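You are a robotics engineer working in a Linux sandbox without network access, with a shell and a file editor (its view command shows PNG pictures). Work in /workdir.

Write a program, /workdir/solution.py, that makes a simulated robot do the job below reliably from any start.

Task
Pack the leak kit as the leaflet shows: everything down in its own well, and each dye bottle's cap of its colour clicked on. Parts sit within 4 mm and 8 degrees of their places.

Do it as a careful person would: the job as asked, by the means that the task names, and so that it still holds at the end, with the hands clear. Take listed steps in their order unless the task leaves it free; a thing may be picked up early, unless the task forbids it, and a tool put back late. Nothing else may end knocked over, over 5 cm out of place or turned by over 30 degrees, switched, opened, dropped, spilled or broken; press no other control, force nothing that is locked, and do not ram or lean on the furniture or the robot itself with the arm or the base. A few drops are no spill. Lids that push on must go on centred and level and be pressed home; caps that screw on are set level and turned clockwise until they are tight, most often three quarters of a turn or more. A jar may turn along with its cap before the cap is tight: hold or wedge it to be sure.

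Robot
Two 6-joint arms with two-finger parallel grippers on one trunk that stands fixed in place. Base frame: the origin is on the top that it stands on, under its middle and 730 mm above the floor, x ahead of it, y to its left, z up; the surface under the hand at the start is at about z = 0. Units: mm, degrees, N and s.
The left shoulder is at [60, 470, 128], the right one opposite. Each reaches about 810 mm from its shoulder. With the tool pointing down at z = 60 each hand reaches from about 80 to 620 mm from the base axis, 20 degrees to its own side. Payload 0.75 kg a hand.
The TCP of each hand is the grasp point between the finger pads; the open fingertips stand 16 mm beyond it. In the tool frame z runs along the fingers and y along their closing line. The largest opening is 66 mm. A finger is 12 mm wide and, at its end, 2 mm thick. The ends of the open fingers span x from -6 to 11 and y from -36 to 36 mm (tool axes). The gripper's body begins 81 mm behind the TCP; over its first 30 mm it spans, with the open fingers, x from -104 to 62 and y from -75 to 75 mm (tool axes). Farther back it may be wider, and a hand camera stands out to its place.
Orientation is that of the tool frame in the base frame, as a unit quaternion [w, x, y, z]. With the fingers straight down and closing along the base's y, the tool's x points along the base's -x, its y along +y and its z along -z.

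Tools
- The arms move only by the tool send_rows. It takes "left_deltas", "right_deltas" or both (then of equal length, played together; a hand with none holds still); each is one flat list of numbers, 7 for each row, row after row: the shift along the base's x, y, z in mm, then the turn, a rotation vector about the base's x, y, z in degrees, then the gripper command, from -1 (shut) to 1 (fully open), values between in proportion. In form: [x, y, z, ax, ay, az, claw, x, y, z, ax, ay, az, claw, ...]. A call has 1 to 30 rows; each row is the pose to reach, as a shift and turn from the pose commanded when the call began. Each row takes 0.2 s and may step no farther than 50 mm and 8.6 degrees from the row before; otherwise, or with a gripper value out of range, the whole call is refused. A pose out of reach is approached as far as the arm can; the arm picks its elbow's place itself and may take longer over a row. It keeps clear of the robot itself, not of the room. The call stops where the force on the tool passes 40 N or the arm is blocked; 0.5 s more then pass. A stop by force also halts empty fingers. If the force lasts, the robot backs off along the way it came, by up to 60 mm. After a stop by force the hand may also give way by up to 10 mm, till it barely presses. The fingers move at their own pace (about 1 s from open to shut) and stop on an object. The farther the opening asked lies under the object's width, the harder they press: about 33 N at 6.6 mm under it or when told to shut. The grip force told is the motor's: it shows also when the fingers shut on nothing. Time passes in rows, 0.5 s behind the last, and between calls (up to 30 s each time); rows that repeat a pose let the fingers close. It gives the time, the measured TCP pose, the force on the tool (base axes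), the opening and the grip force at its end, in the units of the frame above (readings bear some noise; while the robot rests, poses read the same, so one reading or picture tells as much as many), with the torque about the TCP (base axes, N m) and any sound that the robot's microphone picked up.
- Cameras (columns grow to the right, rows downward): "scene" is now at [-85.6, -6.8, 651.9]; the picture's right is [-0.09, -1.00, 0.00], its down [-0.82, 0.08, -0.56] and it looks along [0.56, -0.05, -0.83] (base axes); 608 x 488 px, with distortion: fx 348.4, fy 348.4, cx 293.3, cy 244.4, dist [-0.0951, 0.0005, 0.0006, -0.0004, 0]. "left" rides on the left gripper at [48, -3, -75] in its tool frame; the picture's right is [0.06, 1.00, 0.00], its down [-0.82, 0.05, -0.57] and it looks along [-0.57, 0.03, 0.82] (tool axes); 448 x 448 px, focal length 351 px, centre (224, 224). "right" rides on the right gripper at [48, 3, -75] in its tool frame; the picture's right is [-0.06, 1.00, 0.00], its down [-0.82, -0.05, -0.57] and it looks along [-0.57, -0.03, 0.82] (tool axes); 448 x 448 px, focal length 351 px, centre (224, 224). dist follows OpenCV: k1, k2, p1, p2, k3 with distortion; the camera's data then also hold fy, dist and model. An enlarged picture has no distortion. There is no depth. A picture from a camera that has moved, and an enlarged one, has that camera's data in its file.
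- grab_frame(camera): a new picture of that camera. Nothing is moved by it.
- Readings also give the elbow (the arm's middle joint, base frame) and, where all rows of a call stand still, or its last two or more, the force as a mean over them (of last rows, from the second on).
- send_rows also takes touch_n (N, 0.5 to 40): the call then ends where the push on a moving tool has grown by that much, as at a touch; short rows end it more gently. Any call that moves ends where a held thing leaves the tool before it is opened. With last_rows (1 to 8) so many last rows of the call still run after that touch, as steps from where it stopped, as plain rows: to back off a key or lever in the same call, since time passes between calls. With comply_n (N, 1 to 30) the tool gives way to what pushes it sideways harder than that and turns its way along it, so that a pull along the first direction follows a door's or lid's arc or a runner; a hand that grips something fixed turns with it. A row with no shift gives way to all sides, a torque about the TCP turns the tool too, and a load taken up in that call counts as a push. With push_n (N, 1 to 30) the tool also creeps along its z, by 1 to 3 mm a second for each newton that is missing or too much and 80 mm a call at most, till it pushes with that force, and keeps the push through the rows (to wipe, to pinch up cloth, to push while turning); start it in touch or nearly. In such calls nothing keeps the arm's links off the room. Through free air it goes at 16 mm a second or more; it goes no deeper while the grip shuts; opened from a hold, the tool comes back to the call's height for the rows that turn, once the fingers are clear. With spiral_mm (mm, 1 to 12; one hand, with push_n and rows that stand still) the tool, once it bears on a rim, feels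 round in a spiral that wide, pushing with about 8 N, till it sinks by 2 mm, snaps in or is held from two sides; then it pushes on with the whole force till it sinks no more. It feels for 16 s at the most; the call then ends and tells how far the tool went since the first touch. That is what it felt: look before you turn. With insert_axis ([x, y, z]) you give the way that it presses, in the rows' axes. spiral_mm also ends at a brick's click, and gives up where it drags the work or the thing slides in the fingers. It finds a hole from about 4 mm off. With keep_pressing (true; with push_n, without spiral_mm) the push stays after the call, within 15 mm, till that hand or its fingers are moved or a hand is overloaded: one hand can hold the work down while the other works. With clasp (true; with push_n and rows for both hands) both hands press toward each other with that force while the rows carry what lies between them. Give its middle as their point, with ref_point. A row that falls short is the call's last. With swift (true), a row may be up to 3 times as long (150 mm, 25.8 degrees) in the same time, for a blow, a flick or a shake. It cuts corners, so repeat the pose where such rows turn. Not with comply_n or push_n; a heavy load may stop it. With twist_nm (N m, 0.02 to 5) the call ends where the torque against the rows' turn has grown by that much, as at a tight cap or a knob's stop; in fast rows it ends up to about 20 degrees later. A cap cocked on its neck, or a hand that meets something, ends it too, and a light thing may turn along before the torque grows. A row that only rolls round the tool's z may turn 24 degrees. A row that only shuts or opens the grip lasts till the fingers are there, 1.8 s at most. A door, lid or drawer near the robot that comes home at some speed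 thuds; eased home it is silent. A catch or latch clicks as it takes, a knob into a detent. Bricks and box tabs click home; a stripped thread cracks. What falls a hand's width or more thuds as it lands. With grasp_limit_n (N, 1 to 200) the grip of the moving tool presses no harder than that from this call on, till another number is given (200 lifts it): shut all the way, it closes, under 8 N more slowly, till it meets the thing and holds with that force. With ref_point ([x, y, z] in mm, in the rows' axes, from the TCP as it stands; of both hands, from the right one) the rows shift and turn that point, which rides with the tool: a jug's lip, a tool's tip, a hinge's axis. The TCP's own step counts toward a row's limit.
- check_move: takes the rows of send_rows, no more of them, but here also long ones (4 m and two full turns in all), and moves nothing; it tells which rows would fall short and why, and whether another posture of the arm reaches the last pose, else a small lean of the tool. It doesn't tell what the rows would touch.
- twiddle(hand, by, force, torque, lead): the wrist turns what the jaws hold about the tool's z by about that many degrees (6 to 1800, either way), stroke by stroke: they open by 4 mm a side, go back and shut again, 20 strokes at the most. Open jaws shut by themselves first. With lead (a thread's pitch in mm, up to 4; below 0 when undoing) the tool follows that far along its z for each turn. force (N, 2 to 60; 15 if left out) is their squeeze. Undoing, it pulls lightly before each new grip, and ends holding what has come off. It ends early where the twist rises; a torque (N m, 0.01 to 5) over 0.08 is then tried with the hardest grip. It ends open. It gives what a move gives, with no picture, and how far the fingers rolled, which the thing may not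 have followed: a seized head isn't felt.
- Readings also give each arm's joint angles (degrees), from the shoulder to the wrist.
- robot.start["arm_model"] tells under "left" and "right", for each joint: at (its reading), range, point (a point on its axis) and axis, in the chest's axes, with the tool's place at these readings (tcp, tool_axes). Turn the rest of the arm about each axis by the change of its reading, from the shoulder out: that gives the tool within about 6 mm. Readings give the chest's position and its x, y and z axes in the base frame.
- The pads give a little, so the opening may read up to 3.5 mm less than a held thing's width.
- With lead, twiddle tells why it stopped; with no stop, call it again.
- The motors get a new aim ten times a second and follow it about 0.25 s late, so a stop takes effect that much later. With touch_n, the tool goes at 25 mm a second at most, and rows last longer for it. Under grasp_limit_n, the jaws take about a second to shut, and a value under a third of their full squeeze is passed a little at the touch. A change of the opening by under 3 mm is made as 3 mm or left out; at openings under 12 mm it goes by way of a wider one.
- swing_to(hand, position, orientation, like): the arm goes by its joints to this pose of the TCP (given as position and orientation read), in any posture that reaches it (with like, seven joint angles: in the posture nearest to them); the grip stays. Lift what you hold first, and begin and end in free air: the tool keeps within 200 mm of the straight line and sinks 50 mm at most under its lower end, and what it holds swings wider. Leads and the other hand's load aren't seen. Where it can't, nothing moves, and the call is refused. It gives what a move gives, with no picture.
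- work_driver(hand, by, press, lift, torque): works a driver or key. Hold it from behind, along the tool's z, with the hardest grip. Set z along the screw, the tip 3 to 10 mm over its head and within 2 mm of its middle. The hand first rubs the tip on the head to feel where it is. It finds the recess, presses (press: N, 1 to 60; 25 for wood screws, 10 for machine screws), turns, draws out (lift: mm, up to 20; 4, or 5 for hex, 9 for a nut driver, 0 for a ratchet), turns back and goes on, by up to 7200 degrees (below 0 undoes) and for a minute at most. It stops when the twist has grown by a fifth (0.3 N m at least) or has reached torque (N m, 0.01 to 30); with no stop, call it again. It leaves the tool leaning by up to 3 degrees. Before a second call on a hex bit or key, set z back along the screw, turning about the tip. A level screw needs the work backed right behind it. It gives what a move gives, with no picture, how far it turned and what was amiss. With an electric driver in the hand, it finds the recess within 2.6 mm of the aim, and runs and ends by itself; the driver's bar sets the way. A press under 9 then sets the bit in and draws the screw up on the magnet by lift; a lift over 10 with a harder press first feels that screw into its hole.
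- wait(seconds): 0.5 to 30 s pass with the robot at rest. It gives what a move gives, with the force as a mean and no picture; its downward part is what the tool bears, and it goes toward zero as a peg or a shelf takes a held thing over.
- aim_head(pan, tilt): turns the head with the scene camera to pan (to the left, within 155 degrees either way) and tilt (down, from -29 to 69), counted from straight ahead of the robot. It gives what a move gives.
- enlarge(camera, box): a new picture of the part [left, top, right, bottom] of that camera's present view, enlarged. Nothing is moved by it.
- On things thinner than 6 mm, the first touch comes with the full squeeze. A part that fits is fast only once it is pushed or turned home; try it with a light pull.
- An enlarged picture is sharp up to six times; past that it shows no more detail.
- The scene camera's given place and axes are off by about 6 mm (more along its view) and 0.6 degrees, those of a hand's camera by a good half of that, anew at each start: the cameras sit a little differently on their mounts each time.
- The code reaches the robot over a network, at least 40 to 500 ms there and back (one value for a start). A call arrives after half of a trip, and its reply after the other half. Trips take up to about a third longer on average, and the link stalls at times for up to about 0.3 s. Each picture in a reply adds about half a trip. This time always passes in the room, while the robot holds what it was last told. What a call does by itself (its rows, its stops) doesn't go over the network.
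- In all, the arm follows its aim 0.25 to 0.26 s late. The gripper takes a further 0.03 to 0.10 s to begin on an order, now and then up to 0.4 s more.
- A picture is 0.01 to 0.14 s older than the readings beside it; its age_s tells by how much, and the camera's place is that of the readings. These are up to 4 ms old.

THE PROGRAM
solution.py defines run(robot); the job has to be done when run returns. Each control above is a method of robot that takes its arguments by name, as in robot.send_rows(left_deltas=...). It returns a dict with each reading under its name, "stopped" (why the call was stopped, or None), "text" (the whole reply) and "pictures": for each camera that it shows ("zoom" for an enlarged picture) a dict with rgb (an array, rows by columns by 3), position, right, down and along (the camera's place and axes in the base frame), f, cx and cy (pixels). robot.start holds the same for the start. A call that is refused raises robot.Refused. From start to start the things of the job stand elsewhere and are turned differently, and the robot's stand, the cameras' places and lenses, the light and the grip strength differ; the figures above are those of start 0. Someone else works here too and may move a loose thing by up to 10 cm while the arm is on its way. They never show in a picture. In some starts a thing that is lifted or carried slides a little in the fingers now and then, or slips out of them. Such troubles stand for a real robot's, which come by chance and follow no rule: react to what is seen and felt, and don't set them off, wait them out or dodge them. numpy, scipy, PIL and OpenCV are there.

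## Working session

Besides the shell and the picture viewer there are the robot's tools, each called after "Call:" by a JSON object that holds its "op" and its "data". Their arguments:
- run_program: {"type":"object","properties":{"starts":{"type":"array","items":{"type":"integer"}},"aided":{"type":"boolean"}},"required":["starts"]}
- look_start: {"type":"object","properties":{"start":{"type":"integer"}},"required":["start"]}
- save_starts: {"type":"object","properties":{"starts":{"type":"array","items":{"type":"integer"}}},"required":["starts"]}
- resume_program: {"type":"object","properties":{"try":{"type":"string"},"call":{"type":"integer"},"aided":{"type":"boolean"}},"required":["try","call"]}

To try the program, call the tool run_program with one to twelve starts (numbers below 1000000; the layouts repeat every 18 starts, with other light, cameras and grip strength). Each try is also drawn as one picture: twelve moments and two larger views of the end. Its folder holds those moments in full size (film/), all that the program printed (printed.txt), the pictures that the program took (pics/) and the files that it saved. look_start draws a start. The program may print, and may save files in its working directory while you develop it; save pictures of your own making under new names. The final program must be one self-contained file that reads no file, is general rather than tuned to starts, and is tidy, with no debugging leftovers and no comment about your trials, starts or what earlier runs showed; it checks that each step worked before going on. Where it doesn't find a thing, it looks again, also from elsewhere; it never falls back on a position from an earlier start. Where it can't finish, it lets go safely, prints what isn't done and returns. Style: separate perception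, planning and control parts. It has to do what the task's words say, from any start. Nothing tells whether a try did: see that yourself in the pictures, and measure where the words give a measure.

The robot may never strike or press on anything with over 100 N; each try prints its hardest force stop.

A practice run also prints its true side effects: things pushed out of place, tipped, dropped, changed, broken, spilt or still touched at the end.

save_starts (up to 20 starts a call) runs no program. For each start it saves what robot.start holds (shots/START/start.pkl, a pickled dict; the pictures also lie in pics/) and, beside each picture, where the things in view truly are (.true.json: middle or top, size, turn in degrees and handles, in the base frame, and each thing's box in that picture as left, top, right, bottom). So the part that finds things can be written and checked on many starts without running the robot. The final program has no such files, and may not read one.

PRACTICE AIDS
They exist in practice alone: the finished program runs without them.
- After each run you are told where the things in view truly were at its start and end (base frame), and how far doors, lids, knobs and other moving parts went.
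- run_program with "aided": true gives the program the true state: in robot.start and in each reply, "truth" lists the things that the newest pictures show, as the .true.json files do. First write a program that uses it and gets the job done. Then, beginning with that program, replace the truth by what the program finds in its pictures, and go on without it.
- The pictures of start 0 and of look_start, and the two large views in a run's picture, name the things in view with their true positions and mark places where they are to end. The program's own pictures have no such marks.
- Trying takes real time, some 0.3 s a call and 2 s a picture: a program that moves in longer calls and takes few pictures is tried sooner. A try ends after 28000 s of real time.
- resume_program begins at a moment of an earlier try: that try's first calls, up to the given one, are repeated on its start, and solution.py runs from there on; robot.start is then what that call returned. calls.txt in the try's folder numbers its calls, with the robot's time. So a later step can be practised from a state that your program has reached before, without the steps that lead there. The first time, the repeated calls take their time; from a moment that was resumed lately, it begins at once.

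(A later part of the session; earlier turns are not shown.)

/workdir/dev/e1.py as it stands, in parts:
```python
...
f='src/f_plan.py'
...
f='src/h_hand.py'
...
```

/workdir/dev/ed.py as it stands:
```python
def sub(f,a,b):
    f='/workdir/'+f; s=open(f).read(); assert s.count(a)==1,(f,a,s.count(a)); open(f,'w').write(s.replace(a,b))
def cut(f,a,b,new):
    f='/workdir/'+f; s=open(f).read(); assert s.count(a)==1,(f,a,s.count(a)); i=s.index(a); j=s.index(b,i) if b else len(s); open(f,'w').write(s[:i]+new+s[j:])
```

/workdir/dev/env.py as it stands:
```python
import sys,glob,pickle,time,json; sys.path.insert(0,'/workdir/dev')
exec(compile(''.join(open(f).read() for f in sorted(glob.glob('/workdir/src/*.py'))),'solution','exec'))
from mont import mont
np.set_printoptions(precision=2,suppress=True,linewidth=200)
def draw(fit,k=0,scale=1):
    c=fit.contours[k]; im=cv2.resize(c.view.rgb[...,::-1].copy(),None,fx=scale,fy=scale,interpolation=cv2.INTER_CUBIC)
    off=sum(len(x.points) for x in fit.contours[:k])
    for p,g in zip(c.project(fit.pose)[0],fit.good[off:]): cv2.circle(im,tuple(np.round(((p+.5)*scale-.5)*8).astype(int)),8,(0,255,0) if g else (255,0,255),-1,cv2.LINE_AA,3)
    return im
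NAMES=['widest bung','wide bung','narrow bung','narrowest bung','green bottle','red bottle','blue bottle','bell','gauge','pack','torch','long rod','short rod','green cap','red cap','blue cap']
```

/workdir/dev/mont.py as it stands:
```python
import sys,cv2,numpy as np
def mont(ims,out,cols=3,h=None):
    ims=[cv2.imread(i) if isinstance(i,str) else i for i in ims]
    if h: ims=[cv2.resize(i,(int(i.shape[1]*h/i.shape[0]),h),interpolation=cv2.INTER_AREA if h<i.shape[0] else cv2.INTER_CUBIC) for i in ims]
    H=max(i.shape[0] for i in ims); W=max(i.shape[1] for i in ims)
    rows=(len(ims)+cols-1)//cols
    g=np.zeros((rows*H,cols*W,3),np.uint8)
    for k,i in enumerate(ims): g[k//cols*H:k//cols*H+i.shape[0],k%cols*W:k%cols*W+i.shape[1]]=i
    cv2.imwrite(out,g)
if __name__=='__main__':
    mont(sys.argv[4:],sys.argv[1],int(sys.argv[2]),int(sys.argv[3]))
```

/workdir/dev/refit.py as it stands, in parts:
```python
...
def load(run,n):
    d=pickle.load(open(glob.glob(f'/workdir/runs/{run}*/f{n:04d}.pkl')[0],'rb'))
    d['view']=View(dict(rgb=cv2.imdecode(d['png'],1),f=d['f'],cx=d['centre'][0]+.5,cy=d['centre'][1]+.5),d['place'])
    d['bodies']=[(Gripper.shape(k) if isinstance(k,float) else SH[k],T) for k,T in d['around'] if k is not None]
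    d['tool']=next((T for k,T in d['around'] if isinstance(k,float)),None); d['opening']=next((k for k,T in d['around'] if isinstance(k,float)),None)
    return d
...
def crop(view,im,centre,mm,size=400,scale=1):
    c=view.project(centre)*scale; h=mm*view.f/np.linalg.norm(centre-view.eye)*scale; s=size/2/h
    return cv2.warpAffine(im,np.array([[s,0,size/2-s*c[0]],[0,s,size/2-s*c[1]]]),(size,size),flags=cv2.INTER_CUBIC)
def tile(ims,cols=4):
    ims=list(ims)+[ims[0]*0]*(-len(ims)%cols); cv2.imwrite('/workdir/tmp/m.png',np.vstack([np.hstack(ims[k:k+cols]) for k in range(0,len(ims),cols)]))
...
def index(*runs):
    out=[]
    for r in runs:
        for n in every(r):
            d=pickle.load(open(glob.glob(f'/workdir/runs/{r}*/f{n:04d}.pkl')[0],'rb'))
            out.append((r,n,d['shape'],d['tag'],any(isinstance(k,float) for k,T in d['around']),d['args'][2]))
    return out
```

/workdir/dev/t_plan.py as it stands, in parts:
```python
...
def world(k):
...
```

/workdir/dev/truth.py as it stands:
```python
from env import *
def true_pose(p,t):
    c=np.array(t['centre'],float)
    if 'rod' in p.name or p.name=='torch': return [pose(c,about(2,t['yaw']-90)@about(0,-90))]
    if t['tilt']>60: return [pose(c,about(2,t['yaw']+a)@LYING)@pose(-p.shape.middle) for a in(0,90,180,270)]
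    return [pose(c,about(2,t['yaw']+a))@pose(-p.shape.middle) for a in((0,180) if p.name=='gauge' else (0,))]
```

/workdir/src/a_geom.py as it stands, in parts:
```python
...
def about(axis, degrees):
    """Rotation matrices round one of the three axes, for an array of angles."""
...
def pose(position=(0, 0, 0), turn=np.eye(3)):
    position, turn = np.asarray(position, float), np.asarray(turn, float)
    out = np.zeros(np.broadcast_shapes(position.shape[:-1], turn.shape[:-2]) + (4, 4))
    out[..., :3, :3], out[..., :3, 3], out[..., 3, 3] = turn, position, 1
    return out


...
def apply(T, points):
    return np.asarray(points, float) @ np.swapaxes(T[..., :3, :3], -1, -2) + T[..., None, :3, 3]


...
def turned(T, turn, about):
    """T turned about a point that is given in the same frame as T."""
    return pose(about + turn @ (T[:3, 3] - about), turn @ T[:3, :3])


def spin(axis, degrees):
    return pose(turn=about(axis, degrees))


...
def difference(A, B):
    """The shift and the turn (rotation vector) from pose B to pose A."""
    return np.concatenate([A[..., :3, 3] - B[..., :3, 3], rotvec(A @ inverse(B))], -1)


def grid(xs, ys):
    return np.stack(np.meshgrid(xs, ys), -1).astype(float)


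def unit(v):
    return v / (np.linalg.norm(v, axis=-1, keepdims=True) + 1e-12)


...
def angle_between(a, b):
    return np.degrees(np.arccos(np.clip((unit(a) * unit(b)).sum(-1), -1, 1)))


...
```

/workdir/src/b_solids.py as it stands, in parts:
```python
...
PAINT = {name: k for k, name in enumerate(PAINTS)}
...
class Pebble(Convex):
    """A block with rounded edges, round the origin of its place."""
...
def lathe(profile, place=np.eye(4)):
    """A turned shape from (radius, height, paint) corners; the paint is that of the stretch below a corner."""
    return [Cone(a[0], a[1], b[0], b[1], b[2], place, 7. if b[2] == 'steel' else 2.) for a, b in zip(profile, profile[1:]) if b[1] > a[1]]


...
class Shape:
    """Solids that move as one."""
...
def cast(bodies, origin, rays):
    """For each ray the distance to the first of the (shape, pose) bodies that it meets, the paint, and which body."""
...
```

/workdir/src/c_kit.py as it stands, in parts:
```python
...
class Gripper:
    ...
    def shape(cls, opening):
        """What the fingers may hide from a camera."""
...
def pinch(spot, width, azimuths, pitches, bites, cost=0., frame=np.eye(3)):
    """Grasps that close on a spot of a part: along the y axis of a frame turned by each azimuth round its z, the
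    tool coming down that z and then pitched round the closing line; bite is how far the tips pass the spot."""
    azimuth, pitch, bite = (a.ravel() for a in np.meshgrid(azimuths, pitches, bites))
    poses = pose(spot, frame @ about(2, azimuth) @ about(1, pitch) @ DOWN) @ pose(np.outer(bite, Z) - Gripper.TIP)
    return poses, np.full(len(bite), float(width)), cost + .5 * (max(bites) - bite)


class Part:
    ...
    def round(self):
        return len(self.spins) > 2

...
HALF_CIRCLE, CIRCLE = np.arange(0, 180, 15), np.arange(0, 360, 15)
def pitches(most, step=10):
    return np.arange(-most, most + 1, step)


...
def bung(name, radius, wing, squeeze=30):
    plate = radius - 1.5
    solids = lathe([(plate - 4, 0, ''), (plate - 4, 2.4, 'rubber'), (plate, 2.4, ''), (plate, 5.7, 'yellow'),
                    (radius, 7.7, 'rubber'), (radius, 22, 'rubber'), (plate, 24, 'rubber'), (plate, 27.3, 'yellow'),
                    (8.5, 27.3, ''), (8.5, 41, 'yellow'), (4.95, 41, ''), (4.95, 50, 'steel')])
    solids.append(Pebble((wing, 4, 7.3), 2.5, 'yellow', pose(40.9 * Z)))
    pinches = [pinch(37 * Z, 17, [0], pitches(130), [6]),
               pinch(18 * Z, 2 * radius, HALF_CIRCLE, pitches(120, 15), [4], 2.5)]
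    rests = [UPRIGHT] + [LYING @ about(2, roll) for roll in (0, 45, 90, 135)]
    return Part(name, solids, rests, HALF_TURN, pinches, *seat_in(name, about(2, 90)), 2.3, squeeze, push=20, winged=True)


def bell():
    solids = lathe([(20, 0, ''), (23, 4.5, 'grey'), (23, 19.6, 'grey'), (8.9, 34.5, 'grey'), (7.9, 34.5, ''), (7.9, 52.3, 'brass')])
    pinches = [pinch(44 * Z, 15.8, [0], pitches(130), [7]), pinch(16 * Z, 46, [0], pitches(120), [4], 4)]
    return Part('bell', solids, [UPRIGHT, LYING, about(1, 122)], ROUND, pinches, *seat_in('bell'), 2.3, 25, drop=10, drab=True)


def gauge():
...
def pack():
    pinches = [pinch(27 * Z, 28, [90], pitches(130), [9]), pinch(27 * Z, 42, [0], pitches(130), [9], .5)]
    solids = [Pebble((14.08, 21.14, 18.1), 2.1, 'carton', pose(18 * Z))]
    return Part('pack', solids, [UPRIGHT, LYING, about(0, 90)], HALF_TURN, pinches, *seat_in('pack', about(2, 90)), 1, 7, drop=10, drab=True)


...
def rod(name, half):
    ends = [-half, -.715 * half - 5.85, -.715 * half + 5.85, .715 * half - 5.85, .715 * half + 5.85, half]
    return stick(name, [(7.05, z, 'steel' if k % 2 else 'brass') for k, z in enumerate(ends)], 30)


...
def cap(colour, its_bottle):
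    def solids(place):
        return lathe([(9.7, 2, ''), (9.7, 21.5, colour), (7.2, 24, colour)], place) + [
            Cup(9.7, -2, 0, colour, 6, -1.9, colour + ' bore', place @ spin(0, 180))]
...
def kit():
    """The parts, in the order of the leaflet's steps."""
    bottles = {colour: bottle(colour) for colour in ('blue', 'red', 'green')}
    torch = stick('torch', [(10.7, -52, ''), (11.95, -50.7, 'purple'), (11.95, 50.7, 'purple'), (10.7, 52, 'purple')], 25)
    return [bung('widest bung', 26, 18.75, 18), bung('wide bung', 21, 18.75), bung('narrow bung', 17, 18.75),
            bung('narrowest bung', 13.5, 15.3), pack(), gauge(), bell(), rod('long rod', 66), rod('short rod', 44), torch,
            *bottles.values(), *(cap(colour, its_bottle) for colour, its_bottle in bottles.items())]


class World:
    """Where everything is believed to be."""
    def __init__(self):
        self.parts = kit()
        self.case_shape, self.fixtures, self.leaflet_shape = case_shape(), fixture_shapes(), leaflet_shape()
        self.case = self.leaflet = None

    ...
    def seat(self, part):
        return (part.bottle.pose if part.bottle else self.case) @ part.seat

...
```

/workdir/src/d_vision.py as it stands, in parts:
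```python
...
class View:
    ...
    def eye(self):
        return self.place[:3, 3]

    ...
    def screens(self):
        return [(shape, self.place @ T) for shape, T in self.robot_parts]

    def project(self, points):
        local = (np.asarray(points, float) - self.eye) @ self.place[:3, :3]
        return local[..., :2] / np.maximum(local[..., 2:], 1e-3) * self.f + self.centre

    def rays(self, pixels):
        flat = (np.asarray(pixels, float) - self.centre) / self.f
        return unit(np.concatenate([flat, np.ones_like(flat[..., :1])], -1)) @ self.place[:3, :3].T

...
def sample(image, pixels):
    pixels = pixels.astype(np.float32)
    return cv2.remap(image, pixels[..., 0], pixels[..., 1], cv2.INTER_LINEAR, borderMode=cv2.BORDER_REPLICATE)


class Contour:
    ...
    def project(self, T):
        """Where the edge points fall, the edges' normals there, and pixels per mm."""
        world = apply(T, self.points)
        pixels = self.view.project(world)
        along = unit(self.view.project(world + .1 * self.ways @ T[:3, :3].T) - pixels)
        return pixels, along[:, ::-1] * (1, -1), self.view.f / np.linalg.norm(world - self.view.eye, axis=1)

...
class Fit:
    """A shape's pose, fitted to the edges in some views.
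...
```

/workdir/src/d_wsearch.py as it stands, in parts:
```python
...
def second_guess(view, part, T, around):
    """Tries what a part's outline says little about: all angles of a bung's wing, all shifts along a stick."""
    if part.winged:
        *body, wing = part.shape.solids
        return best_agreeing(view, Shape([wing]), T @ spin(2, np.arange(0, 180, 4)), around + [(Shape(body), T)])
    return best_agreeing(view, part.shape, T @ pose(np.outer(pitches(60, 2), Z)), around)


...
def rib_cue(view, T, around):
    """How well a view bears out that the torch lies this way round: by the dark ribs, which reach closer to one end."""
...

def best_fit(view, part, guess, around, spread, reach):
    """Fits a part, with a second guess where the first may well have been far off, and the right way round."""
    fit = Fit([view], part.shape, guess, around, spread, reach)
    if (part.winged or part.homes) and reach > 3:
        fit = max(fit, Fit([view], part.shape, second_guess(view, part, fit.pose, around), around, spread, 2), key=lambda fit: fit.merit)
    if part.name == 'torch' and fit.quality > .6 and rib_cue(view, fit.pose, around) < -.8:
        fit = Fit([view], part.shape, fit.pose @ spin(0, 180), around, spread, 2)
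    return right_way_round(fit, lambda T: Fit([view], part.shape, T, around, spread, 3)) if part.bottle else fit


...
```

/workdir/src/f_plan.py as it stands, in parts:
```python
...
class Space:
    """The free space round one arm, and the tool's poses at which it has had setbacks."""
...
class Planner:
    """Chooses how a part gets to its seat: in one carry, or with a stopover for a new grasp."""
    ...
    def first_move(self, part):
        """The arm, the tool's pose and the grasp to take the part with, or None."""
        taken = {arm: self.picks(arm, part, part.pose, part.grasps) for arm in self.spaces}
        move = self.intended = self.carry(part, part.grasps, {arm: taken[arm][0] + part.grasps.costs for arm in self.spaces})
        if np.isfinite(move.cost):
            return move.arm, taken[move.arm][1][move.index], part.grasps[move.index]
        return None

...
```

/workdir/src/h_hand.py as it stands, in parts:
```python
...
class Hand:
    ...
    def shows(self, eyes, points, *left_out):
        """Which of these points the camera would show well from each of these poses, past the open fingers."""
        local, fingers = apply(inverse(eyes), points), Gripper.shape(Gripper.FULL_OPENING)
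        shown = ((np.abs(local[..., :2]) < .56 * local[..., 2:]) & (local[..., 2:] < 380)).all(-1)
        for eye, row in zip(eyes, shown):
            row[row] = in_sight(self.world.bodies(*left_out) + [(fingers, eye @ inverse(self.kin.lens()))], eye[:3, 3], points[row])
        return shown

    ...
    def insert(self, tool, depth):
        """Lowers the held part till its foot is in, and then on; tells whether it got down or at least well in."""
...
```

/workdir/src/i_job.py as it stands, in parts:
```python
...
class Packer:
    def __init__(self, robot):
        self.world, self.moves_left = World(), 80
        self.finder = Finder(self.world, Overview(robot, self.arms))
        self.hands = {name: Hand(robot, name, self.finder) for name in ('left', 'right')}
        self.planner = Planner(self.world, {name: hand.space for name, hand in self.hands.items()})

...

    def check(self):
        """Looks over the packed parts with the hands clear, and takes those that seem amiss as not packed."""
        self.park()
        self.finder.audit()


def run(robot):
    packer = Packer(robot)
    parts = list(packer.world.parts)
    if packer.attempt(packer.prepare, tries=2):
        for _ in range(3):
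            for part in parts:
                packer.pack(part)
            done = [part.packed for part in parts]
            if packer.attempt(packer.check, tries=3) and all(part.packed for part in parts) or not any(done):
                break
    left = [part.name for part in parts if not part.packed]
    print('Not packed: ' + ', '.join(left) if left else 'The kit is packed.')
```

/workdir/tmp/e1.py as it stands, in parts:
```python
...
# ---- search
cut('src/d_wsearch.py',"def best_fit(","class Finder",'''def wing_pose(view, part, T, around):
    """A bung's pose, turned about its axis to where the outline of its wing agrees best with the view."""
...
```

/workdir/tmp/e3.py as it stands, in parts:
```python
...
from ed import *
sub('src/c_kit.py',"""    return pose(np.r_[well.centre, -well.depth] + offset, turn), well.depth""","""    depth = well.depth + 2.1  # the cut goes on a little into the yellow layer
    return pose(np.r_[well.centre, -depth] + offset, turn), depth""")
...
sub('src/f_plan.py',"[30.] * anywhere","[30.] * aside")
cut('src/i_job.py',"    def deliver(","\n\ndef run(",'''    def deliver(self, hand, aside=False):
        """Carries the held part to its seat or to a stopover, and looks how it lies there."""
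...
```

```bash
cd /workdir/dev && python3 - <<'E'
from ed import *
sub('src/d_wsearch.py','''def best_fit(view, part, guess, around, spread, reach):
    """Fits a part, with a second guess where the first may well have been far off, and the right way round."""
    fit = Fit([view], part.shape, guess, around, spread, reach)
    if (part.winged or part.homes) and reach > 3:
        fit = max(fit, Fit([view], part.shape, second_guess(view, part, fit.pose, around), around, spread, 2), key=lambda fit: fit.merit)
    if part.name == 'torch' and fit.quality > .6 and rib_cue(view, fit.pose, around) < -.8:
        fit = Fit([view], part.shape, fit.pose @ spin(0, 180), around, spread, 2)
''','''def nut_cue(fit):
    """How well a view bears out that a bung lies this way round: by how yellow it is where yellow should show."""
    view, middle = fit.views[0], apply(fit.pose, [fit.shape.middle])[0]
    steps = np.linspace(-1, 1, 45) * fit.shape.reach * view.f / np.linalg.norm(middle - view.eye)
    pixels = view.project(middle) + grid(steps, steps).reshape(-1, 2)
    _, paint, which = cast([(fit.shape, fit.pose)] + fit.around + view.screens(), view.eye, view.rays(pixels))
    yellow = (which == 0) & (paint == PAINT['yellow']) & view.shows(pixels)
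    return sample(view.tones, pixels[None, yellow])[..., 1].mean() if yellow.sum() > 10 else 0


def twice_fit(view, part, guess, around, spread, reach):
    """Fits a part, with a second guess where the first may well have been far off."""
    fit = Fit([view], part.shape, guess, around, spread, reach)
    if (part.winged or part.homes) and reach > 3:
        fit = max(fit, Fit([view], part.shape, second_guess(view, part, fit.pose, around), around, spread, 2), key=lambda fit: fit.merit)
    return fit


def best_fit(view, part, guess, around, spread, reach):
    """The same, and the right way round for the parts that look much the same from both ends."""
    fit = twice_fit(view, part, guess, around, spread, reach)
    if part.name == 'torch' and fit.quality > .6 and rib_cue(view, fit.pose, around) < -.8:
        fit = Fit([view], part.shape, fit.pose @ spin(0, 180), around, spread, 2)
    if part.winged and fit.quality > .45 and abs(fit.pose[2, 2]) < .5:
        other = twice_fit(view, part, fit.pose @ turned(np.eye(4), about(0, 180), 15 * Z), around, spread, 4)
        fit = other if nut_cue(other) - nut_cue(fit) + .5 * (other.quality - fit.quality) > .08 else fit
''')
E
cat > lying2.py <<'E'
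from refit import *
rows=pickle.load(open('/workdir/tmp/lying.pkl','rb'))
FL=turned(np.eye(4), about(0, 180), 15 * Z)
for run,n,name,q in rows:
    if float(q[1:5])<.45: continue
    d=load(run,n); p=PART[d['shape']]; v=d['view']; B=d['bodies']
    a=twice_fit(v,p,d['pose'],B,[4,4,1.5,1.5,1.5,8],3); b=twice_fit(v,p,a.pose@FL,B,[4,4,1.5,1.5,1.5,8],4)
    c=twice_fit(v,p,b.pose@FL,B,[4,4,1.5,1.5,1.5,8],4)
    g=lambda o,f: nut_cue(o)-nut_cue(f)+.5*(o.quality-f.quality)
    print(run,n,'q %.2f %.2f %.2f cue %.2f %.2f %.2f  gain(flip) %.2f gain(back) %.2f'%(a.quality,b.quality,c.quality,nut_cue(a),nut_cue(b),nut_cue(c),g(b,a),g(c,b)))
E
timeout 500 python3 lying2.py
```

```text
023_start14 59 q 0.78 0.72 0.78 cue 1.03 0.98 1.03  gain(flip) -0.08 gain(back) 0.08
023_start14 60 q 0.86 0.64 0.84 cue 0.96 0.58 0.95  gain(flip) -0.48 gain(back) 0.47
023_start14 61 q 0.88 0.61 0.88 cue 1.17 0.58 1.18  gain(flip) -0.72 gain(back) 0.73
023_start14 62 q 0.83 0.66 0.82 cue 0.96 0.60 0.96  gain(flip) -0.45 gain(back) 0.45
023_start14 63 q 0.81 0.63 0.86 cue 1.07 0.62 1.08  gain(flip) -0.54 gain(back) 0.58
023_start14 64 q 0.68 0.38 0.66 cue 1.26 1.17 1.26  gain(flip) -0.24 gain(back) 0.23
023_start14 65 q 0.66 0.37 0.67 cue 1.26 1.16 1.26  gain(flip) -0.25 gain(back) 0.25
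023_start14 66 q 0.82 0.55 0.81 cue 1.21 1.10 1.21  gain(flip) -0.24 gain(back) 0.24
023_start14 67 q 0.71 0.40 0.72 cue 1.33 1.16 1.33  gain(flip) -0.33 gain(back) 0.33
023_start14 68 q 0.72 0.44 0.71 cue 1.31 1.18 1.31  gain(flip) -0.27 gain(back) 0.27
023_start14 69 q 0.83 0.63 0.83 cue 0.97 0.57 0.97  gain(flip) -0.50 gain(back) 0.50
023_start14 70 q 0.87 0.64 0.81 cue 1.23 0.69 1.24  gain(flip) -0.65 gain(back) 0.63
023_start14 72 q 0.84 0.64 0.83 cue 1.41 1.11 1.41  gain(flip) -0.41 gain(back) 0.40
023_start14 73 q 0.83 0.66 0.83 cue 1.11 0.85 1.11  gain(flip) -0.35 gain(back) 0.34
023_start14 74 q 0.83 0.68 0.83 cue 1.12 0.80 1.12  gain(flip) -0.39 gain(back) 0.39
032_start58 93 q 0.65 0.76 0.65 cue 0.58 0.87 0.58  gain(flip) 0.34 gain(back) -0.34
032_start58 94 q 0.71 0.60 0.72 cue 1.18 0.96 1.17  gain(flip) -0.28 gain(back) 0.28
032_start58 95 q 0.75 0.67 0.75 cue 1.08 1.04 1.07  gain(flip) -0.08 gain(back) 0.08
032_start58 99 q 0.71 0.59 0.69 cue 0.69 0.51 0.69  gain(flip) -0.24 gain(back) 0.23
032_start58 100 q 0.64 0.59 0.63 cue 0.74 0.55 0.74  gain(flip) -0.22 gain(back) 0.21
032_start58 101 q 0.64 0.59 0.63 cue 0.74 0.55 0.74  gain(flip) -0.21 gain(back) 0.21
032_start58 102 q 0.84 0.63 0.82 cue 0.74 0.55 0.74  gain(flip) -0.31 gain(back) 0.29
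032_start58 103 q 0.83 0.64 0.81 cue 0.92 0.66 0.92  gain(flip) -0.36 gain(back) 0.34
032_start58 114 q 0.72 0.55 0.72 cue 1.07 0.55 1.05  gain(flip) -0.61 gain(back) 0.59
032_start58 115 q 0.63 0.54 0.63 cue 0.86 0.42 0.87  gain(flip) -0.48 gain(back) 0.49
032_start58 116 q 0.61 0.54 0.60 cue 0.86 0.42 0.84  gain(flip) -0.48 gain(back) 0.45
032_start58 117 q 0.72 0.58 0.80 cue 1.01 0.54 1.02  gain(flip) -0.54 gain(back) 0.59
032_start58 129 q 0.75 0.58 0.75 cue 0.92 0.53 0.92  gain(flip) -0.48 gain(back) 0.48
032_start58 130 q 0.74 0.67 0.74 cue 0.84 0.71 0.84  gain(flip) -0.16 gain(back) 0.16
032_start58 131 q 0.77 0.69 0.77 cue 0.92 0.80 0.92  gain(flip) -0.16 gain(back) 0.16
032_start58 139 q 0.69 0.62 0.70 cue 0.86 0.80 0.86  gain(flip) -0.08 gain(back) 0.09
032_start58 140 q 0.75 0.68 0.72 cue 0.84 0.43 0.81  gain(flip) -0.45 gain(back) 0.41
032_start58 141 q 0.80 0.65 0.79 cue 1.08 0.49 1.08  gain(flip) -0.66 gain(back) 0.66
```

```bash
cd /workdir/dev && sed -n '/^def lathe/,/^$/p' ../src/b_solids.py && cat > lying3.py <<'E'
from refit import *
FL=turned(np.eye(4), about(0, 180), 15 * Z)
ims=[]
for run,n in [('032_start58',94),('032_start58',95),('032_start58',100),('032_start58',103),('023_start14',59),('023_start14',64),('032_start58',139),('032_start58',130)]:
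    d=load(run,n); p=PART[d['shape']]; v=d['view']; c=apply(d['pose'],[15*Z])[0]
    im=crop(v,v.rgb[...,::-1].copy(),c,36)
    cv2.putText(im,'%d lean %.2f'%(n,unit(v.eye-c)@d['pose'][:3,2]),(3,14),0,.5,(255,255,255),1); ims.append(im)
tile(ims)
E
timeout 500 python3 lying3.py
```

```text
def lathe(profile, place=np.eye(4)):
    """A turned shape from (radius, height, paint) corners; the paint is that of the stretch below a corner."""
    return [Cone(a[0], a[1], b[0], b[1], b[2], place, 7. if b[2] == 'steel' else 2.) for a, b in zip(profile, profile[1:]) if b[1] > a[1]]
```

View /workdir/tmp/m.png

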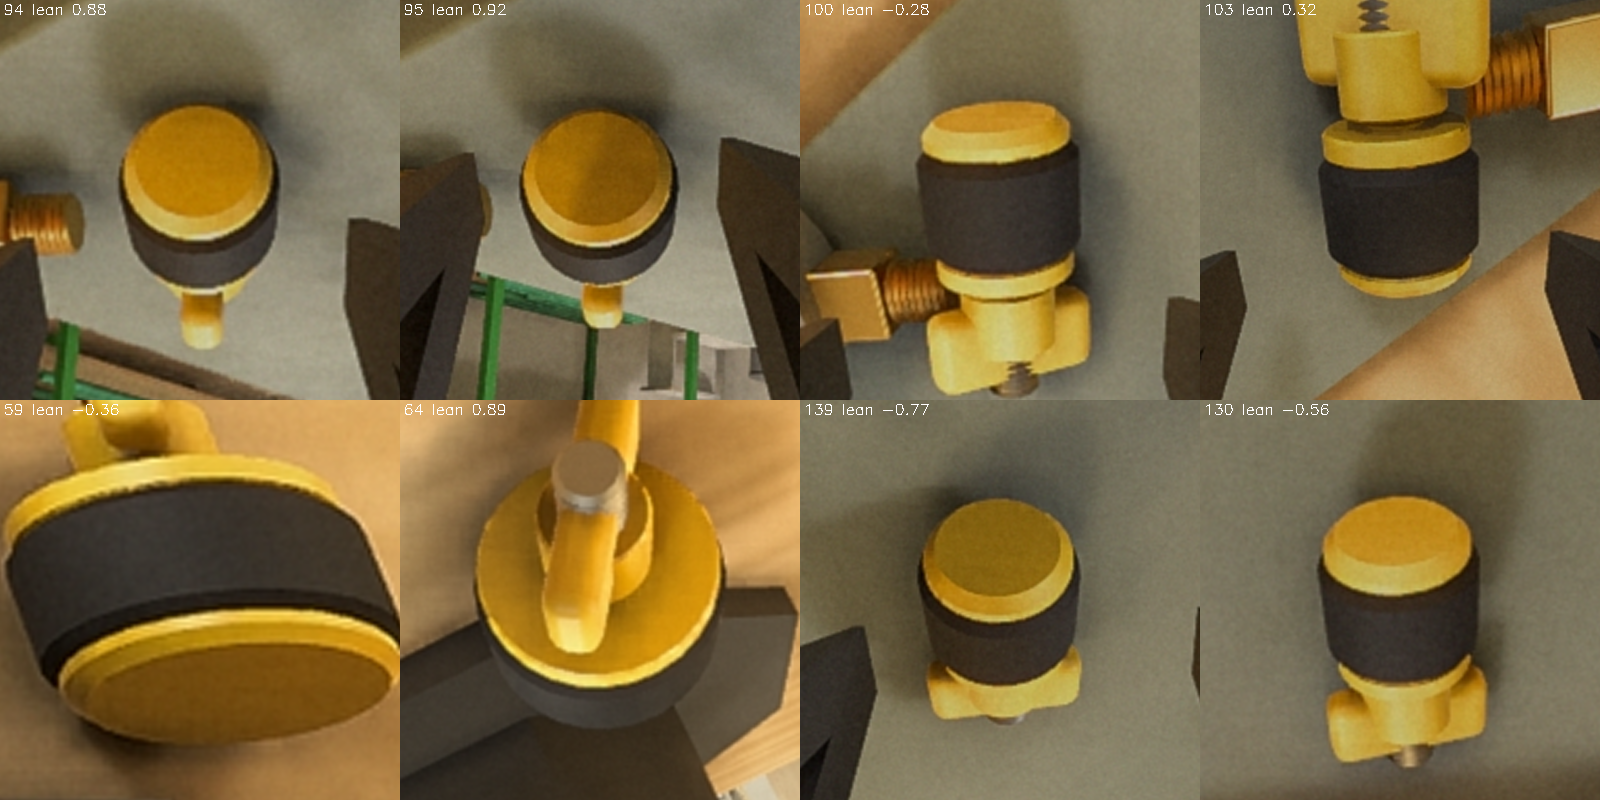

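```bash
cd /workdir/dev && cat > lying4.py <<'E'
from refit import *
FL=turned(np.eye(4), about(0, 180), 15 * Z)
def shape(name,foot):
    radius,wing={'widest':(26,18.75),'wide':(21,18.75),'narrow':(17,18.75),'narrowest':(13.5,15.3)}[name.split()[0]]; plate=radius-1.5
    s=lathe(foot(plate)+[(plate, 5.7, 'yellow'),(radius, 7.7, 'rubber'), (radius, 22, 'rubber'), (plate, 24, 'rubber'), (plate, 27.3, 'yellow'),(8.5, 27.3, ''), (8.5, 41, 'yellow'), (4.95, 41, ''), (4.95, 50, 'steel')])
    return Shape(s+[Pebble((wing, 4, 7.3), 2.5, 'yellow', pose(40.9 * Z))])
lying=[load(*a) for a in [('032_start58',k) for k in (99,100,102,103,114,117,130,131,139,141)]+[('023_start14',k) for k in (59,60,62,66,70,73)]]
up=[]
for run in ('032_start44','032_start47','031_start41'):
    ns=[int(l.split()[5][1:]) for l in open(f'/workdir/runs/{run}/log.txt') if ' fit ' in l and ' bung d' in l]
    up+=[load(run,n) for n in ns[:16]]
feet={'old':lambda p:[(p-4,0,''),(p-4,2.4,'rubber'),(p,2.4,'')]}
for dr,z0,z1 in [(1.7,0,2),(1.7,0,3),(1.7,1,3),(1.7,1.7,3.7),(2,.7,2.7),(1.3,1.2,3)]:
    feet[dr,z0,z1]=lambda p,dr=dr,z0=z0,z1=z1:[(p-dr,z0,''),(p,z1,'yellow')]
for k,foot in feet.items():
    r=[]
    for group in (lying,up):
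        fs=[Fit([d['view']],shape(d['shape'],foot),d['pose'],d['bodies'],[2,2,1.5,1.5,1.5,4],2) for d in group]
        r+=[np.mean([f.quality for f in fs]),np.mean([f.count for f in fs]),np.abs([difference(f.pose,d['pose'])[:3] for f,d in zip(fs,group)]).mean()]
    print(k,np.round(r,3).tolist(),flush=True)
E
timeout 550 python3 lying4.py
```

```text
old [0.778, 196.688, 0.051, 0.857, 229.604, 0.07]
(1.7, 0, 2) [0.734, 188.75, 0.055, 0.823, 229.104, 0.072]
(1.7, 0, 3) [0.788, 196.625, 0.07, 0.858, 237.104, 0.079]
(1.7, 1, 3) [0.825, 211.812, 0.146, 0.868, 243.354, 0.087]
(1.7, 1.7, 3.7) [0.856, 217.5, 0.116, 0.867, 243.5, 0.066]
(2, 0.7, 2.7) [0.795, 205.688, 0.093, 0.857, 238.333, 0.081]
(1.3, 1.2, 3) [0.81, 206.188, 0.114, 0.865, 242.708, 0.086]
```

```bash
cd /workdir/dev && python3 - <<'E'
s=open('lying4.py').read()
a=s.index("feet={"); b=s.index("for k,foot in")
s=s[:a]+'''feet={}
for dr,z0,z1 in [(1.7,2.3,4.2),(1.3,2,3.7)]:
    feet[dr,z0,z1]=lambda p,dr=dr,z0=z0,z1=z1:[(p-dr,z0,''),(p,z1,'yellow')]
for b,dr,z0,z1 in [(4,1.7,1.7,3.7),(4,1.5,2,3.8),(6,1.5,2,3.8)]:
    feet['boss',b,dr,z0,z1]=lambda p,b=b,dr=dr,z0=z0,z1=z1:[(p-b,0,''),(p-b,z0,'yellow'),(p-dr,z0,''),(p,z1,'yellow')]
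'''+s[b:]
open('lying4.py','w').write(s)
E
timeout 550 python3 lying4.py
```

```text
(1.7, 2.3, 4.2) [0.79, 201.25, 0.159, 0.857, 239.542, 0.063]
(1.3, 2, 3.7) [0.848, 215.375, 0.102, 0.868, 243.917, 0.067]
('boss', 4, 1.7, 1.7, 3.7) [0.834, 218.188, 0.106, 0.868, 246.042, 0.065]
('boss', 4, 1.5, 2, 3.8) [0.83, 217.625, 0.12, 0.868, 246.062, 0.064]
('boss', 6, 1.5, 2, 3.8) [0.835, 216.0, 0.13, 0.868, 244.083, 0.064]
```

```bash
cd /workdir/dev && grep -n "kit()" *.py ../src/*.py | cut -c1-120; python3 - <<'E'
from ed import *
sub('src/c_kit.py','''    solids = lathe([(plate - 4, 0, ''), (plate - 4, 2.4, 'rubber'), (plate, 2.4, ''), (plate, 5.7, 'yellow'),
                    (radius, 7.7, 'rubber'), (radius, 22, 'rubber'), (plate, 24, 'rubber'), (plate, 27.3, 'yellow'),
                    (8.5, 27.3, ''), (8.5, 41, 'yellow'), (4.95, 41, ''), (4.95, 50, 'steel')])
    solids.append(Pebble((wing, 4, 7.3), 2.5, 'yellow', pose(40.9 * Z)))
    pinches = [pinch(37 * Z, 17, [0], pitches(130), [6]),
               pinch(18 * Z, 2 * radius, HALF_CIRCLE, pitches(120, 15), [4], 2.5)]
''','''    solids = lathe([(plate - 4, 0, ''), (plate - 4, 1.7, 'yellow'), (plate - 1.7, 1.7, ''), (plate, 3.7, 'yellow'),
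                    (plate, 5.7, 'yellow'), (radius, 7.7, 'rubber'), (radius, 22, 'rubber'), (plate, 24, 'rubber'),
                    (plate, 27.3, 'yellow'), (8.5, 27.3, ''), (8.5, 41, 'yellow'), (4.95, 41, ''), (4.95, 50, 'steel')])
    solids.append(Pebble((wing, 4, 7.3), 2.5, 'yellow', pose(40.9 * Z)))
    # Open fingers can pass the rim of a small top plate, and a corner that closed on it would flick the bung over.
    lowest, tilts = 32 if radius < 20 else 28, np.radians(pitches(130))
    levels = np.maximum(lowest + 6 * np.cos(tilts) + 5.75 * np.abs(np.sin(tilts)), 37)
    pinches = [pinch(level * Z, 17, [0], [pitch], [6]) for level, pitch in zip(levels, pitches(130))]
    pinches.append(pinch(18 * Z, 2 * radius, HALF_CIRCLE, pitches(120, 15), [4], 2.5))
''')
sub('src/c_kit.py','''    """The parts, in the order of the leaflet's steps."""
''','''    """The parts of each of the leaflet's steps."""
''')
sub('src/c_kit.py','''    return [bung('widest bung', 26, 18.75, 18), bung('wide bung', 21, 18.75), bung('narrow bung', 17, 18.75),
            bung('narrowest bung', 13.5, 15.3), pack(), gauge(), bell(), rod('long rod', 66), rod('short rod', 44), torch,
            *bottles.values(), *(cap(colour, its_bottle) for colour, its_bottle in bottles.items())]
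''','''    return [[bung('widest bung', 26, 18.75, 18), bung('wide bung', 21, 18.75), bung('narrow bung', 17, 18.75),
             bung('narrowest bung', 13.5, 15.3)],
            [pack(), gauge(), bell()],
            [rod('long rod', 66), rod('short rod', 44), torch],
            list(bottles.values()),
            [cap(colour, its_bottle) for colour, its_bottle in bottles.items()]]
''')
sub('src/c_kit.py','''        self.parts = kit()
''','''        self.steps = kit()
        self.parts = [part for step in self.steps for part in step]
''')
sub('src/i_job.py','''        self.world, self.moves_left = World(), 80
''','''        self.world, self.moves_left, self.put_off = World(), 80, set()
''')
sub('src/i_job.py','''    def check(self):
''','''    def take_step(self, parts):
        """Packs the parts of one of the leaflet's steps, and comes back to the troublesome ones before it goes on."""
        for part in 2 * parts:
            self.pack(part)
        self.put_off.update(part for part in parts if not part.packed)

    def check(self):
''')
sub('src/i_job.py','''            for part in parts:
                packer.pack(part)
''','''            for step in packer.world.steps:
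                packer.take_step(step)
''')
sub('src/i_job.py','''    left = [part.name for part in parts if not part.packed]
''','''    late = [part.name for part in parts if part.packed and part in packer.put_off]
    if late:
        print('Packed later than the leaflet says: ' + ', '.join(late))
    left = [part.name for part in parts if not part.packed]
''')
E
timeout 500 python3 lying2.py | awk '{print $2,$4,$5,$12,$14}' | tr '\n' ';'
```

```text
../src/c_kit.py:267:def kit():
../src/c_kit.py:280:        self.parts = kit()
59 0.89 0.68 -0.18 0.18;60 0.87 0.74 -0.16 0.14;61 0.88 0.70 -0.46 0.47;62 0.85 0.78 -0.15 0.14;63 0.82 0.70 -0.31 0.37;64 0.64 0.60 -0.11 0.12;65 0.65 0.62 -0.10 0.11;66 0.82 0.74 -0.13 0.13;67 0.71 0.61 -0.15 0.15;68 0.72 0.61 -0.16 0.15;69 0.85 0.72 -0.18 0.18;70 0.80 0.67 -0.51 0.51;72 0.72 0.72 -0.05 0.03;73 0.85 0.83 -0.06 0.05;74 0.86 0.79 -0.12 0.12;93 0.61 0.86 0.46 -0.46;94 0.74 0.86 0.20 -0.20;95 0.75 0.87 0.25 -0.25;99 0.74 0.63 -0.23 0.26;100 0.72 0.53 -0.32 0.31;101 0.71 0.55 -0.30 0.31;102 0.83 0.65 -0.23 0.23;103 0.85 0.67 -0.28 0.28;114 0.76 0.61 -0.61 0.61;115 0.66 0.55 -0.45 0.50;116 0.71 0.55 -0.46 0.43;117 0.75 0.65 -0.48 0.53;129 0.89 0.56 -0.53 0.52;130 0.93 0.55 -0.41 0.40;131 0.97 0.63 -0.41 0.41;139 0.89 0.64 -0.32 0.29;140 0.76 0.72 -0.37 0.38;141 0.83 0.67 -0.64 0.61;
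```

```bash
cd /workdir && python3 - <<'E'
import re
L=[l.split() for l in open('runs/035_start113/calls.txt')]
s=''.join({'send_rows':'.','grab_frame':'G','enlarge':'z','swing_to':'s','aim_head':'a'}[l[3]] for l in L if len(l)>3)
import glob
P=sorted(glob.glob('runs/035_start113/pics/*.png'),key=lambda f:int(f.split('/')[-1].split('_')[0]))[3:]
k=0; out=''
for i,c in enumerate(s):
    if c in 'Gz':
        if c=='z' and s[i-1]!='z' : out+='\n%s '%P[k].split('/')[-1][:-4]
        k+=1
    out+=c
print(out[out.index('\n',200):])
E
cat dev/t_plan.py | head -40
```

```text
230_zoom zzzzs.G.G......G.G.......G....G.
265_zoom zzzzs.G.G.....G...G.......G.......G.............G....G..
325_zoom zzzzzzzz.G.
337_zoom zzzzs..G.G.......G..G.......G.......G....G....G.
387_zoom zzzzs.G.G........G.G.......G.G....G....G.
430_zoom zzzzs..G.G.....G..G...G.G.....G....G.
469_zoom zzzzs.G.G..........
489_zoom zzz.s.G.G............
511_zoom zzzs.G.G........G.G...G.......G..G....G.
552_zoom zzzzs.G.G....G.G.......G.......G.......G....G.
600_zoom zzzzs.G.G...........
620_zoom zzzs.G.G.........G.
640_zoom zzzzs.G.G......G.G.G.G......G....G.
676_zoom zzzzs.G.G..........G.G.G.G....G.
709_zoom zzzzs.G.G......G.G......G....G.
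741_zoom zzzzs.G.G.......G.G.......G.G......G....G.
784_zoom zzzzs.G.G.....G...G....G.......G
817_zoom zzz..s.G.G.....G.G....G....G.
847_zoom zzzzs.G.G.....G..G..G..G.......G....G
884_zoom zzz..s.G.G....G..G.....G
909_zoom zzzs..G.G.......G..G.......G.......G.............G....G
965_zoom zzz.s.G.G.....G.G..G......G....G..
1000_zoom zzzz
from env import *
from truth import true_pose
class Rob: pass
def leaflet(k):
    LF={2:(193,-6,-4),4:(200,-100,-3),7:(184,85,-1.5),8:(186,-80,1.3),9:(186,-110,-2.2),13:(197,-78,11.7),14:(177,-36,1.3)}
    return LF.get(k)
def world(k):
    r=Rob(); r.start=pickle.load(open(f'/workdir/shots/{k}/start.pkl','rb'))
    T=[t for t in json.load(open(f'/workdir/shots/{k}/pics/000_scene.true.json'))['things'] if 'leaf' not in t['name']]
    if len(T)<16: T=[t for t in pickle.load(open(f'/workdir/runs/010_start{k}/log.pkl','rb'))[1]['truth'] if 'leaf' not in t['name']]
    if len(T)<16: print(k,[t['name'] for t in T])
    W=World(); tr=dict(zip(NAMES,T)); rod=tr['long rod']['centre']; W.case=pose([rod[0]-172,rod[1]-15,42])
    pic=r.start['pictures']['scene']; K=np.array([[pic['f'],0,pic['cx']-.5],[0,pic['f'],pic['cy']-.5],[0,0,1]])
    pic=dict(pic,rgb=cv2.undistort(pic['rgb'],K,np.array(pic['dist'],float)))
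    class Ov:
        fix=np.eye(4)
        def look(s,c,r): v=View(pic); v.place=s.fix@v.place; return v
    F=Finder(W,Ov()); F.find_leaflet(.3)
    for p in W.parts:
        t=tr.get(p.name,dict(centre=[W.case[0,3]+130,W.case[1,3],22],tilt=90,yaw=0)); P=true_pose(p,t)
        p.pose=P[0] if t['tilt']<60 or len(P)==1 else P[(k+len(p.name))%4]
        if len(P)!=1 or t['tilt']<60: p.pose=shifted(p.pose,max(0,W.level(p.pose[:2,3])-apply(p.pose,p.skin)[:,2].min())*Z)
    arms={h:Arm(r,h) for h in('left','right')}
    return W,arms
if __name__=='__main__':
  for k in [int(a) for a in sys.argv[1:]] or range(18):
    W,arms=world(k); P=Planner(W,{h:Space(W,a.kin) for h,a in arms.items()}); t0=time.time(); out=[]; L=P
    for p in W.parts:
        s=p.name.replace('bottle','b').replace(' bung','').replace(' cap','c').replace(' rod','')+':'; worst=0
        for n in range(3):
            p.steady.add(p.present_rest()); f=P.first_move(p); rough=f is None
            if rough: f=L.makeshift_move(p); s+="~"
            if f is None: s+='NOPICK'; worst=99; break
            h,T,g=f; G=Grasps((inverse(p.pose)@T@inverse(g.skews))[None],g.widths[None],np.zeros(1))
            c=P.rate(h,p,T[None],g.openings,10,60,least=-9)[0]; s+='%s%d/%.0f'%(h[0],angle_between(T[:3,2],-Z),c)
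            m=L.carry(p,G,{h:np.zeros(1)})
            if not np.isfinite(m.cost): m=L.carry(p,G,{h:np.zeros(1)},True); s+='?'
            if not np.isfinite(m.cost): s+='NOPLACE'; worst=99; break
            worst=max(worst,c,m.cost); s+='-%d'%angle_between(m.tool[:3,2],-Z)
            if m.final: s+='/%.0f'%m.cost; break
```

```bash
cd /workdir && python3 - <<'E'
import cv2,glob,sys
sys.path.insert(0,'dev')
from mont import mont
P=sorted(glob.glob('runs/035_start113/pics/*t.png'),key=lambda f:int(f.split('/')[-1].split('_')[0]))
n=lambda f:int(f.split('/')[-1].split('_')[0])
sel=[f for f in P if 469<n(f)<532 or 600<n(f)<640]
print([n(f) for f in sel])
ims=[]
for f in sel[:12]:
    im=cv2.imread(f); cv2.putText(im,str(n(f)),(5,20),0,.7,(0,0,255),2); ims.append(im)
mont(ims,'tmp/m.png',4,380)
E
```

```text
[475, 477, 495, 497, 516, 518, 527, 529, 606, 608, 626, 628, 638]
```

View /workdir/tmp/m.png

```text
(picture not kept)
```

```bash
cd /workdir/dev && cat > t_bungs.py <<'E'
from t_plan import *
for k in range(18):
    W,arms=world(k); P=Planner(W,{h:Space(W,a.kin) for h,a in arms.items()}); s=''
    for p in W.parts[:4]:
        f=P.first_move(p); m=P.intended
        s+=' | %s %s'%(p.name[:-5],'NONE' if f is None else '%s tilt %2d w%d %s %.1f'%(f[0][0],angle_between(f[1][:3,2],-Z),f[2].widths,'F' if m.final else 'stop',m.cost))
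        p.pose=W.seat(p); p.packed=True
    print(k,s,flush=True)
print([len(p.grasps.poses) for p in W.parts[:4]],[(p.grasps.widths==17).sum() for p in W.parts[:4]])
E
timeout 560 python3 t_bungs.py
```

```text
0  | widest l tilt 30 w17 stop 10.3 | wide r tilt  0 w17 F 0.8 | narrow l tilt 20 w17 F 4.6 | narrowest r tilt  0 w17 F 0.6
1  | widest l tilt 15 w52 stop 11.0 | wide r tilt  0 w17 F 0.8 | narrow l tilt 20 w17 F 4.5 | narrowest r tilt 10 w17 F 2.0
2  | widest l tilt  0 w17 stop 8.1 | wide r tilt  0 w17 F 0.7 | narrow l tilt 10 w17 F 1.9 | narrowest r tilt 20 w17 F 5.7
3  | widest l tilt 40 w17 F 10.8 | wide r tilt 20 w17 F 5.0 | narrow l tilt  0 w17 F 1.0 | narrowest r tilt 30 w17 stop 11.9
4  | widest l tilt 40 w17 stop 12.3 | wide r tilt 10 w17 F 2.2 | narrow l tilt 30 w17 F 7.5 | narrowest r tilt 40 w17 F 12.5
5  | widest l tilt 40 w17 stop 10.2 | wide r tilt  0 w17 F 0.7 | narrow l tilt 10 w17 F 3.1 | narrowest r tilt 20 w17 F 5.7
6  | widest l tilt 10 w17 stop 9.8 | wide r tilt  0 w17 F 0.6 | narrow l tilt 20 w17 F 4.6 | narrowest r tilt 20 w17 F 4.7
7  | widest l tilt 40 w17 stop 10.3 | wide r tilt 10 w17 F 1.9 | narrow l tilt 10 w17 F 2.1 | narrowest r tilt 30 w17 F 9.6
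8  | widest l tilt 40 w17 F 8.1 | wide r tilt  0 w17 F 1.3 | narrow l tilt 10 w17 F 1.9 | narrowest r tilt 30 w17 F 7.1
9  | widest l tilt 30 w52 stop 13.2 | wide r tilt 10 w17 F 2.3 | narrow l tilt 20 w17 F 4.5 | narrowest r tilt 30 w17 stop 10.1
10  | widest l tilt 10 w17 stop 8.4 | wide r tilt  0 w17 F 0.8 | narrow l tilt 10 w17 stop 8.8 | narrowest r tilt 10 w17 F 2.1
11  | widest l tilt 30 w17 stop 10.2 | wide r tilt  0 w17 F 1.2 | narrow l tilt 20 w17 F 4.5 | narrowest r tilt 10 w17 F 2.0
12  | widest l tilt 20 w17 stop 10.2 | wide r tilt  0 w17 F 0.8 | narrow l tilt 30 w17 F 7.2 | narrowest r tilt 20 w17 F 4.7
13  | widest l tilt 30 w17 stop 12.3 | wide r tilt  0 w17 F 0.7 | narrow l tilt 30 w17 F 7.6 | narrowest r tilt 30 w17 F 7.6
14  | widest l tilt 30 w17 stop 10.0 | wide r tilt  0 w17 F 1.5 | narrow l tilt 20 w17 F 4.5 | narrowest r tilt 10 w17 F 2.0
15  | widest l tilt 20 w17 F 5.8 | wide r tilt  0 w17 F 0.8 | narrow l tilt  0 w17 F 0.6 | narrowest r tilt 30 w17 F 6.9
16  | widest l tilt 20 w17 stop 11.8 | wide r tilt  0 w17 F 0.8 | narrow l tilt 30 w17 F 7.7 | narrowest r tilt 20 w17 F 5.2
17  | widest l tilt 40 w17 F 9.8 | wide r tilt 20 w17 F 5.0 | narrow l tilt  0 w17 F 0.8 | narrowest r tilt 40 w17 stop 10.3
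[220, 221, 222, 225] [np.int64(16), np.int64(17), np.int64(18), np.int64(21)]
```

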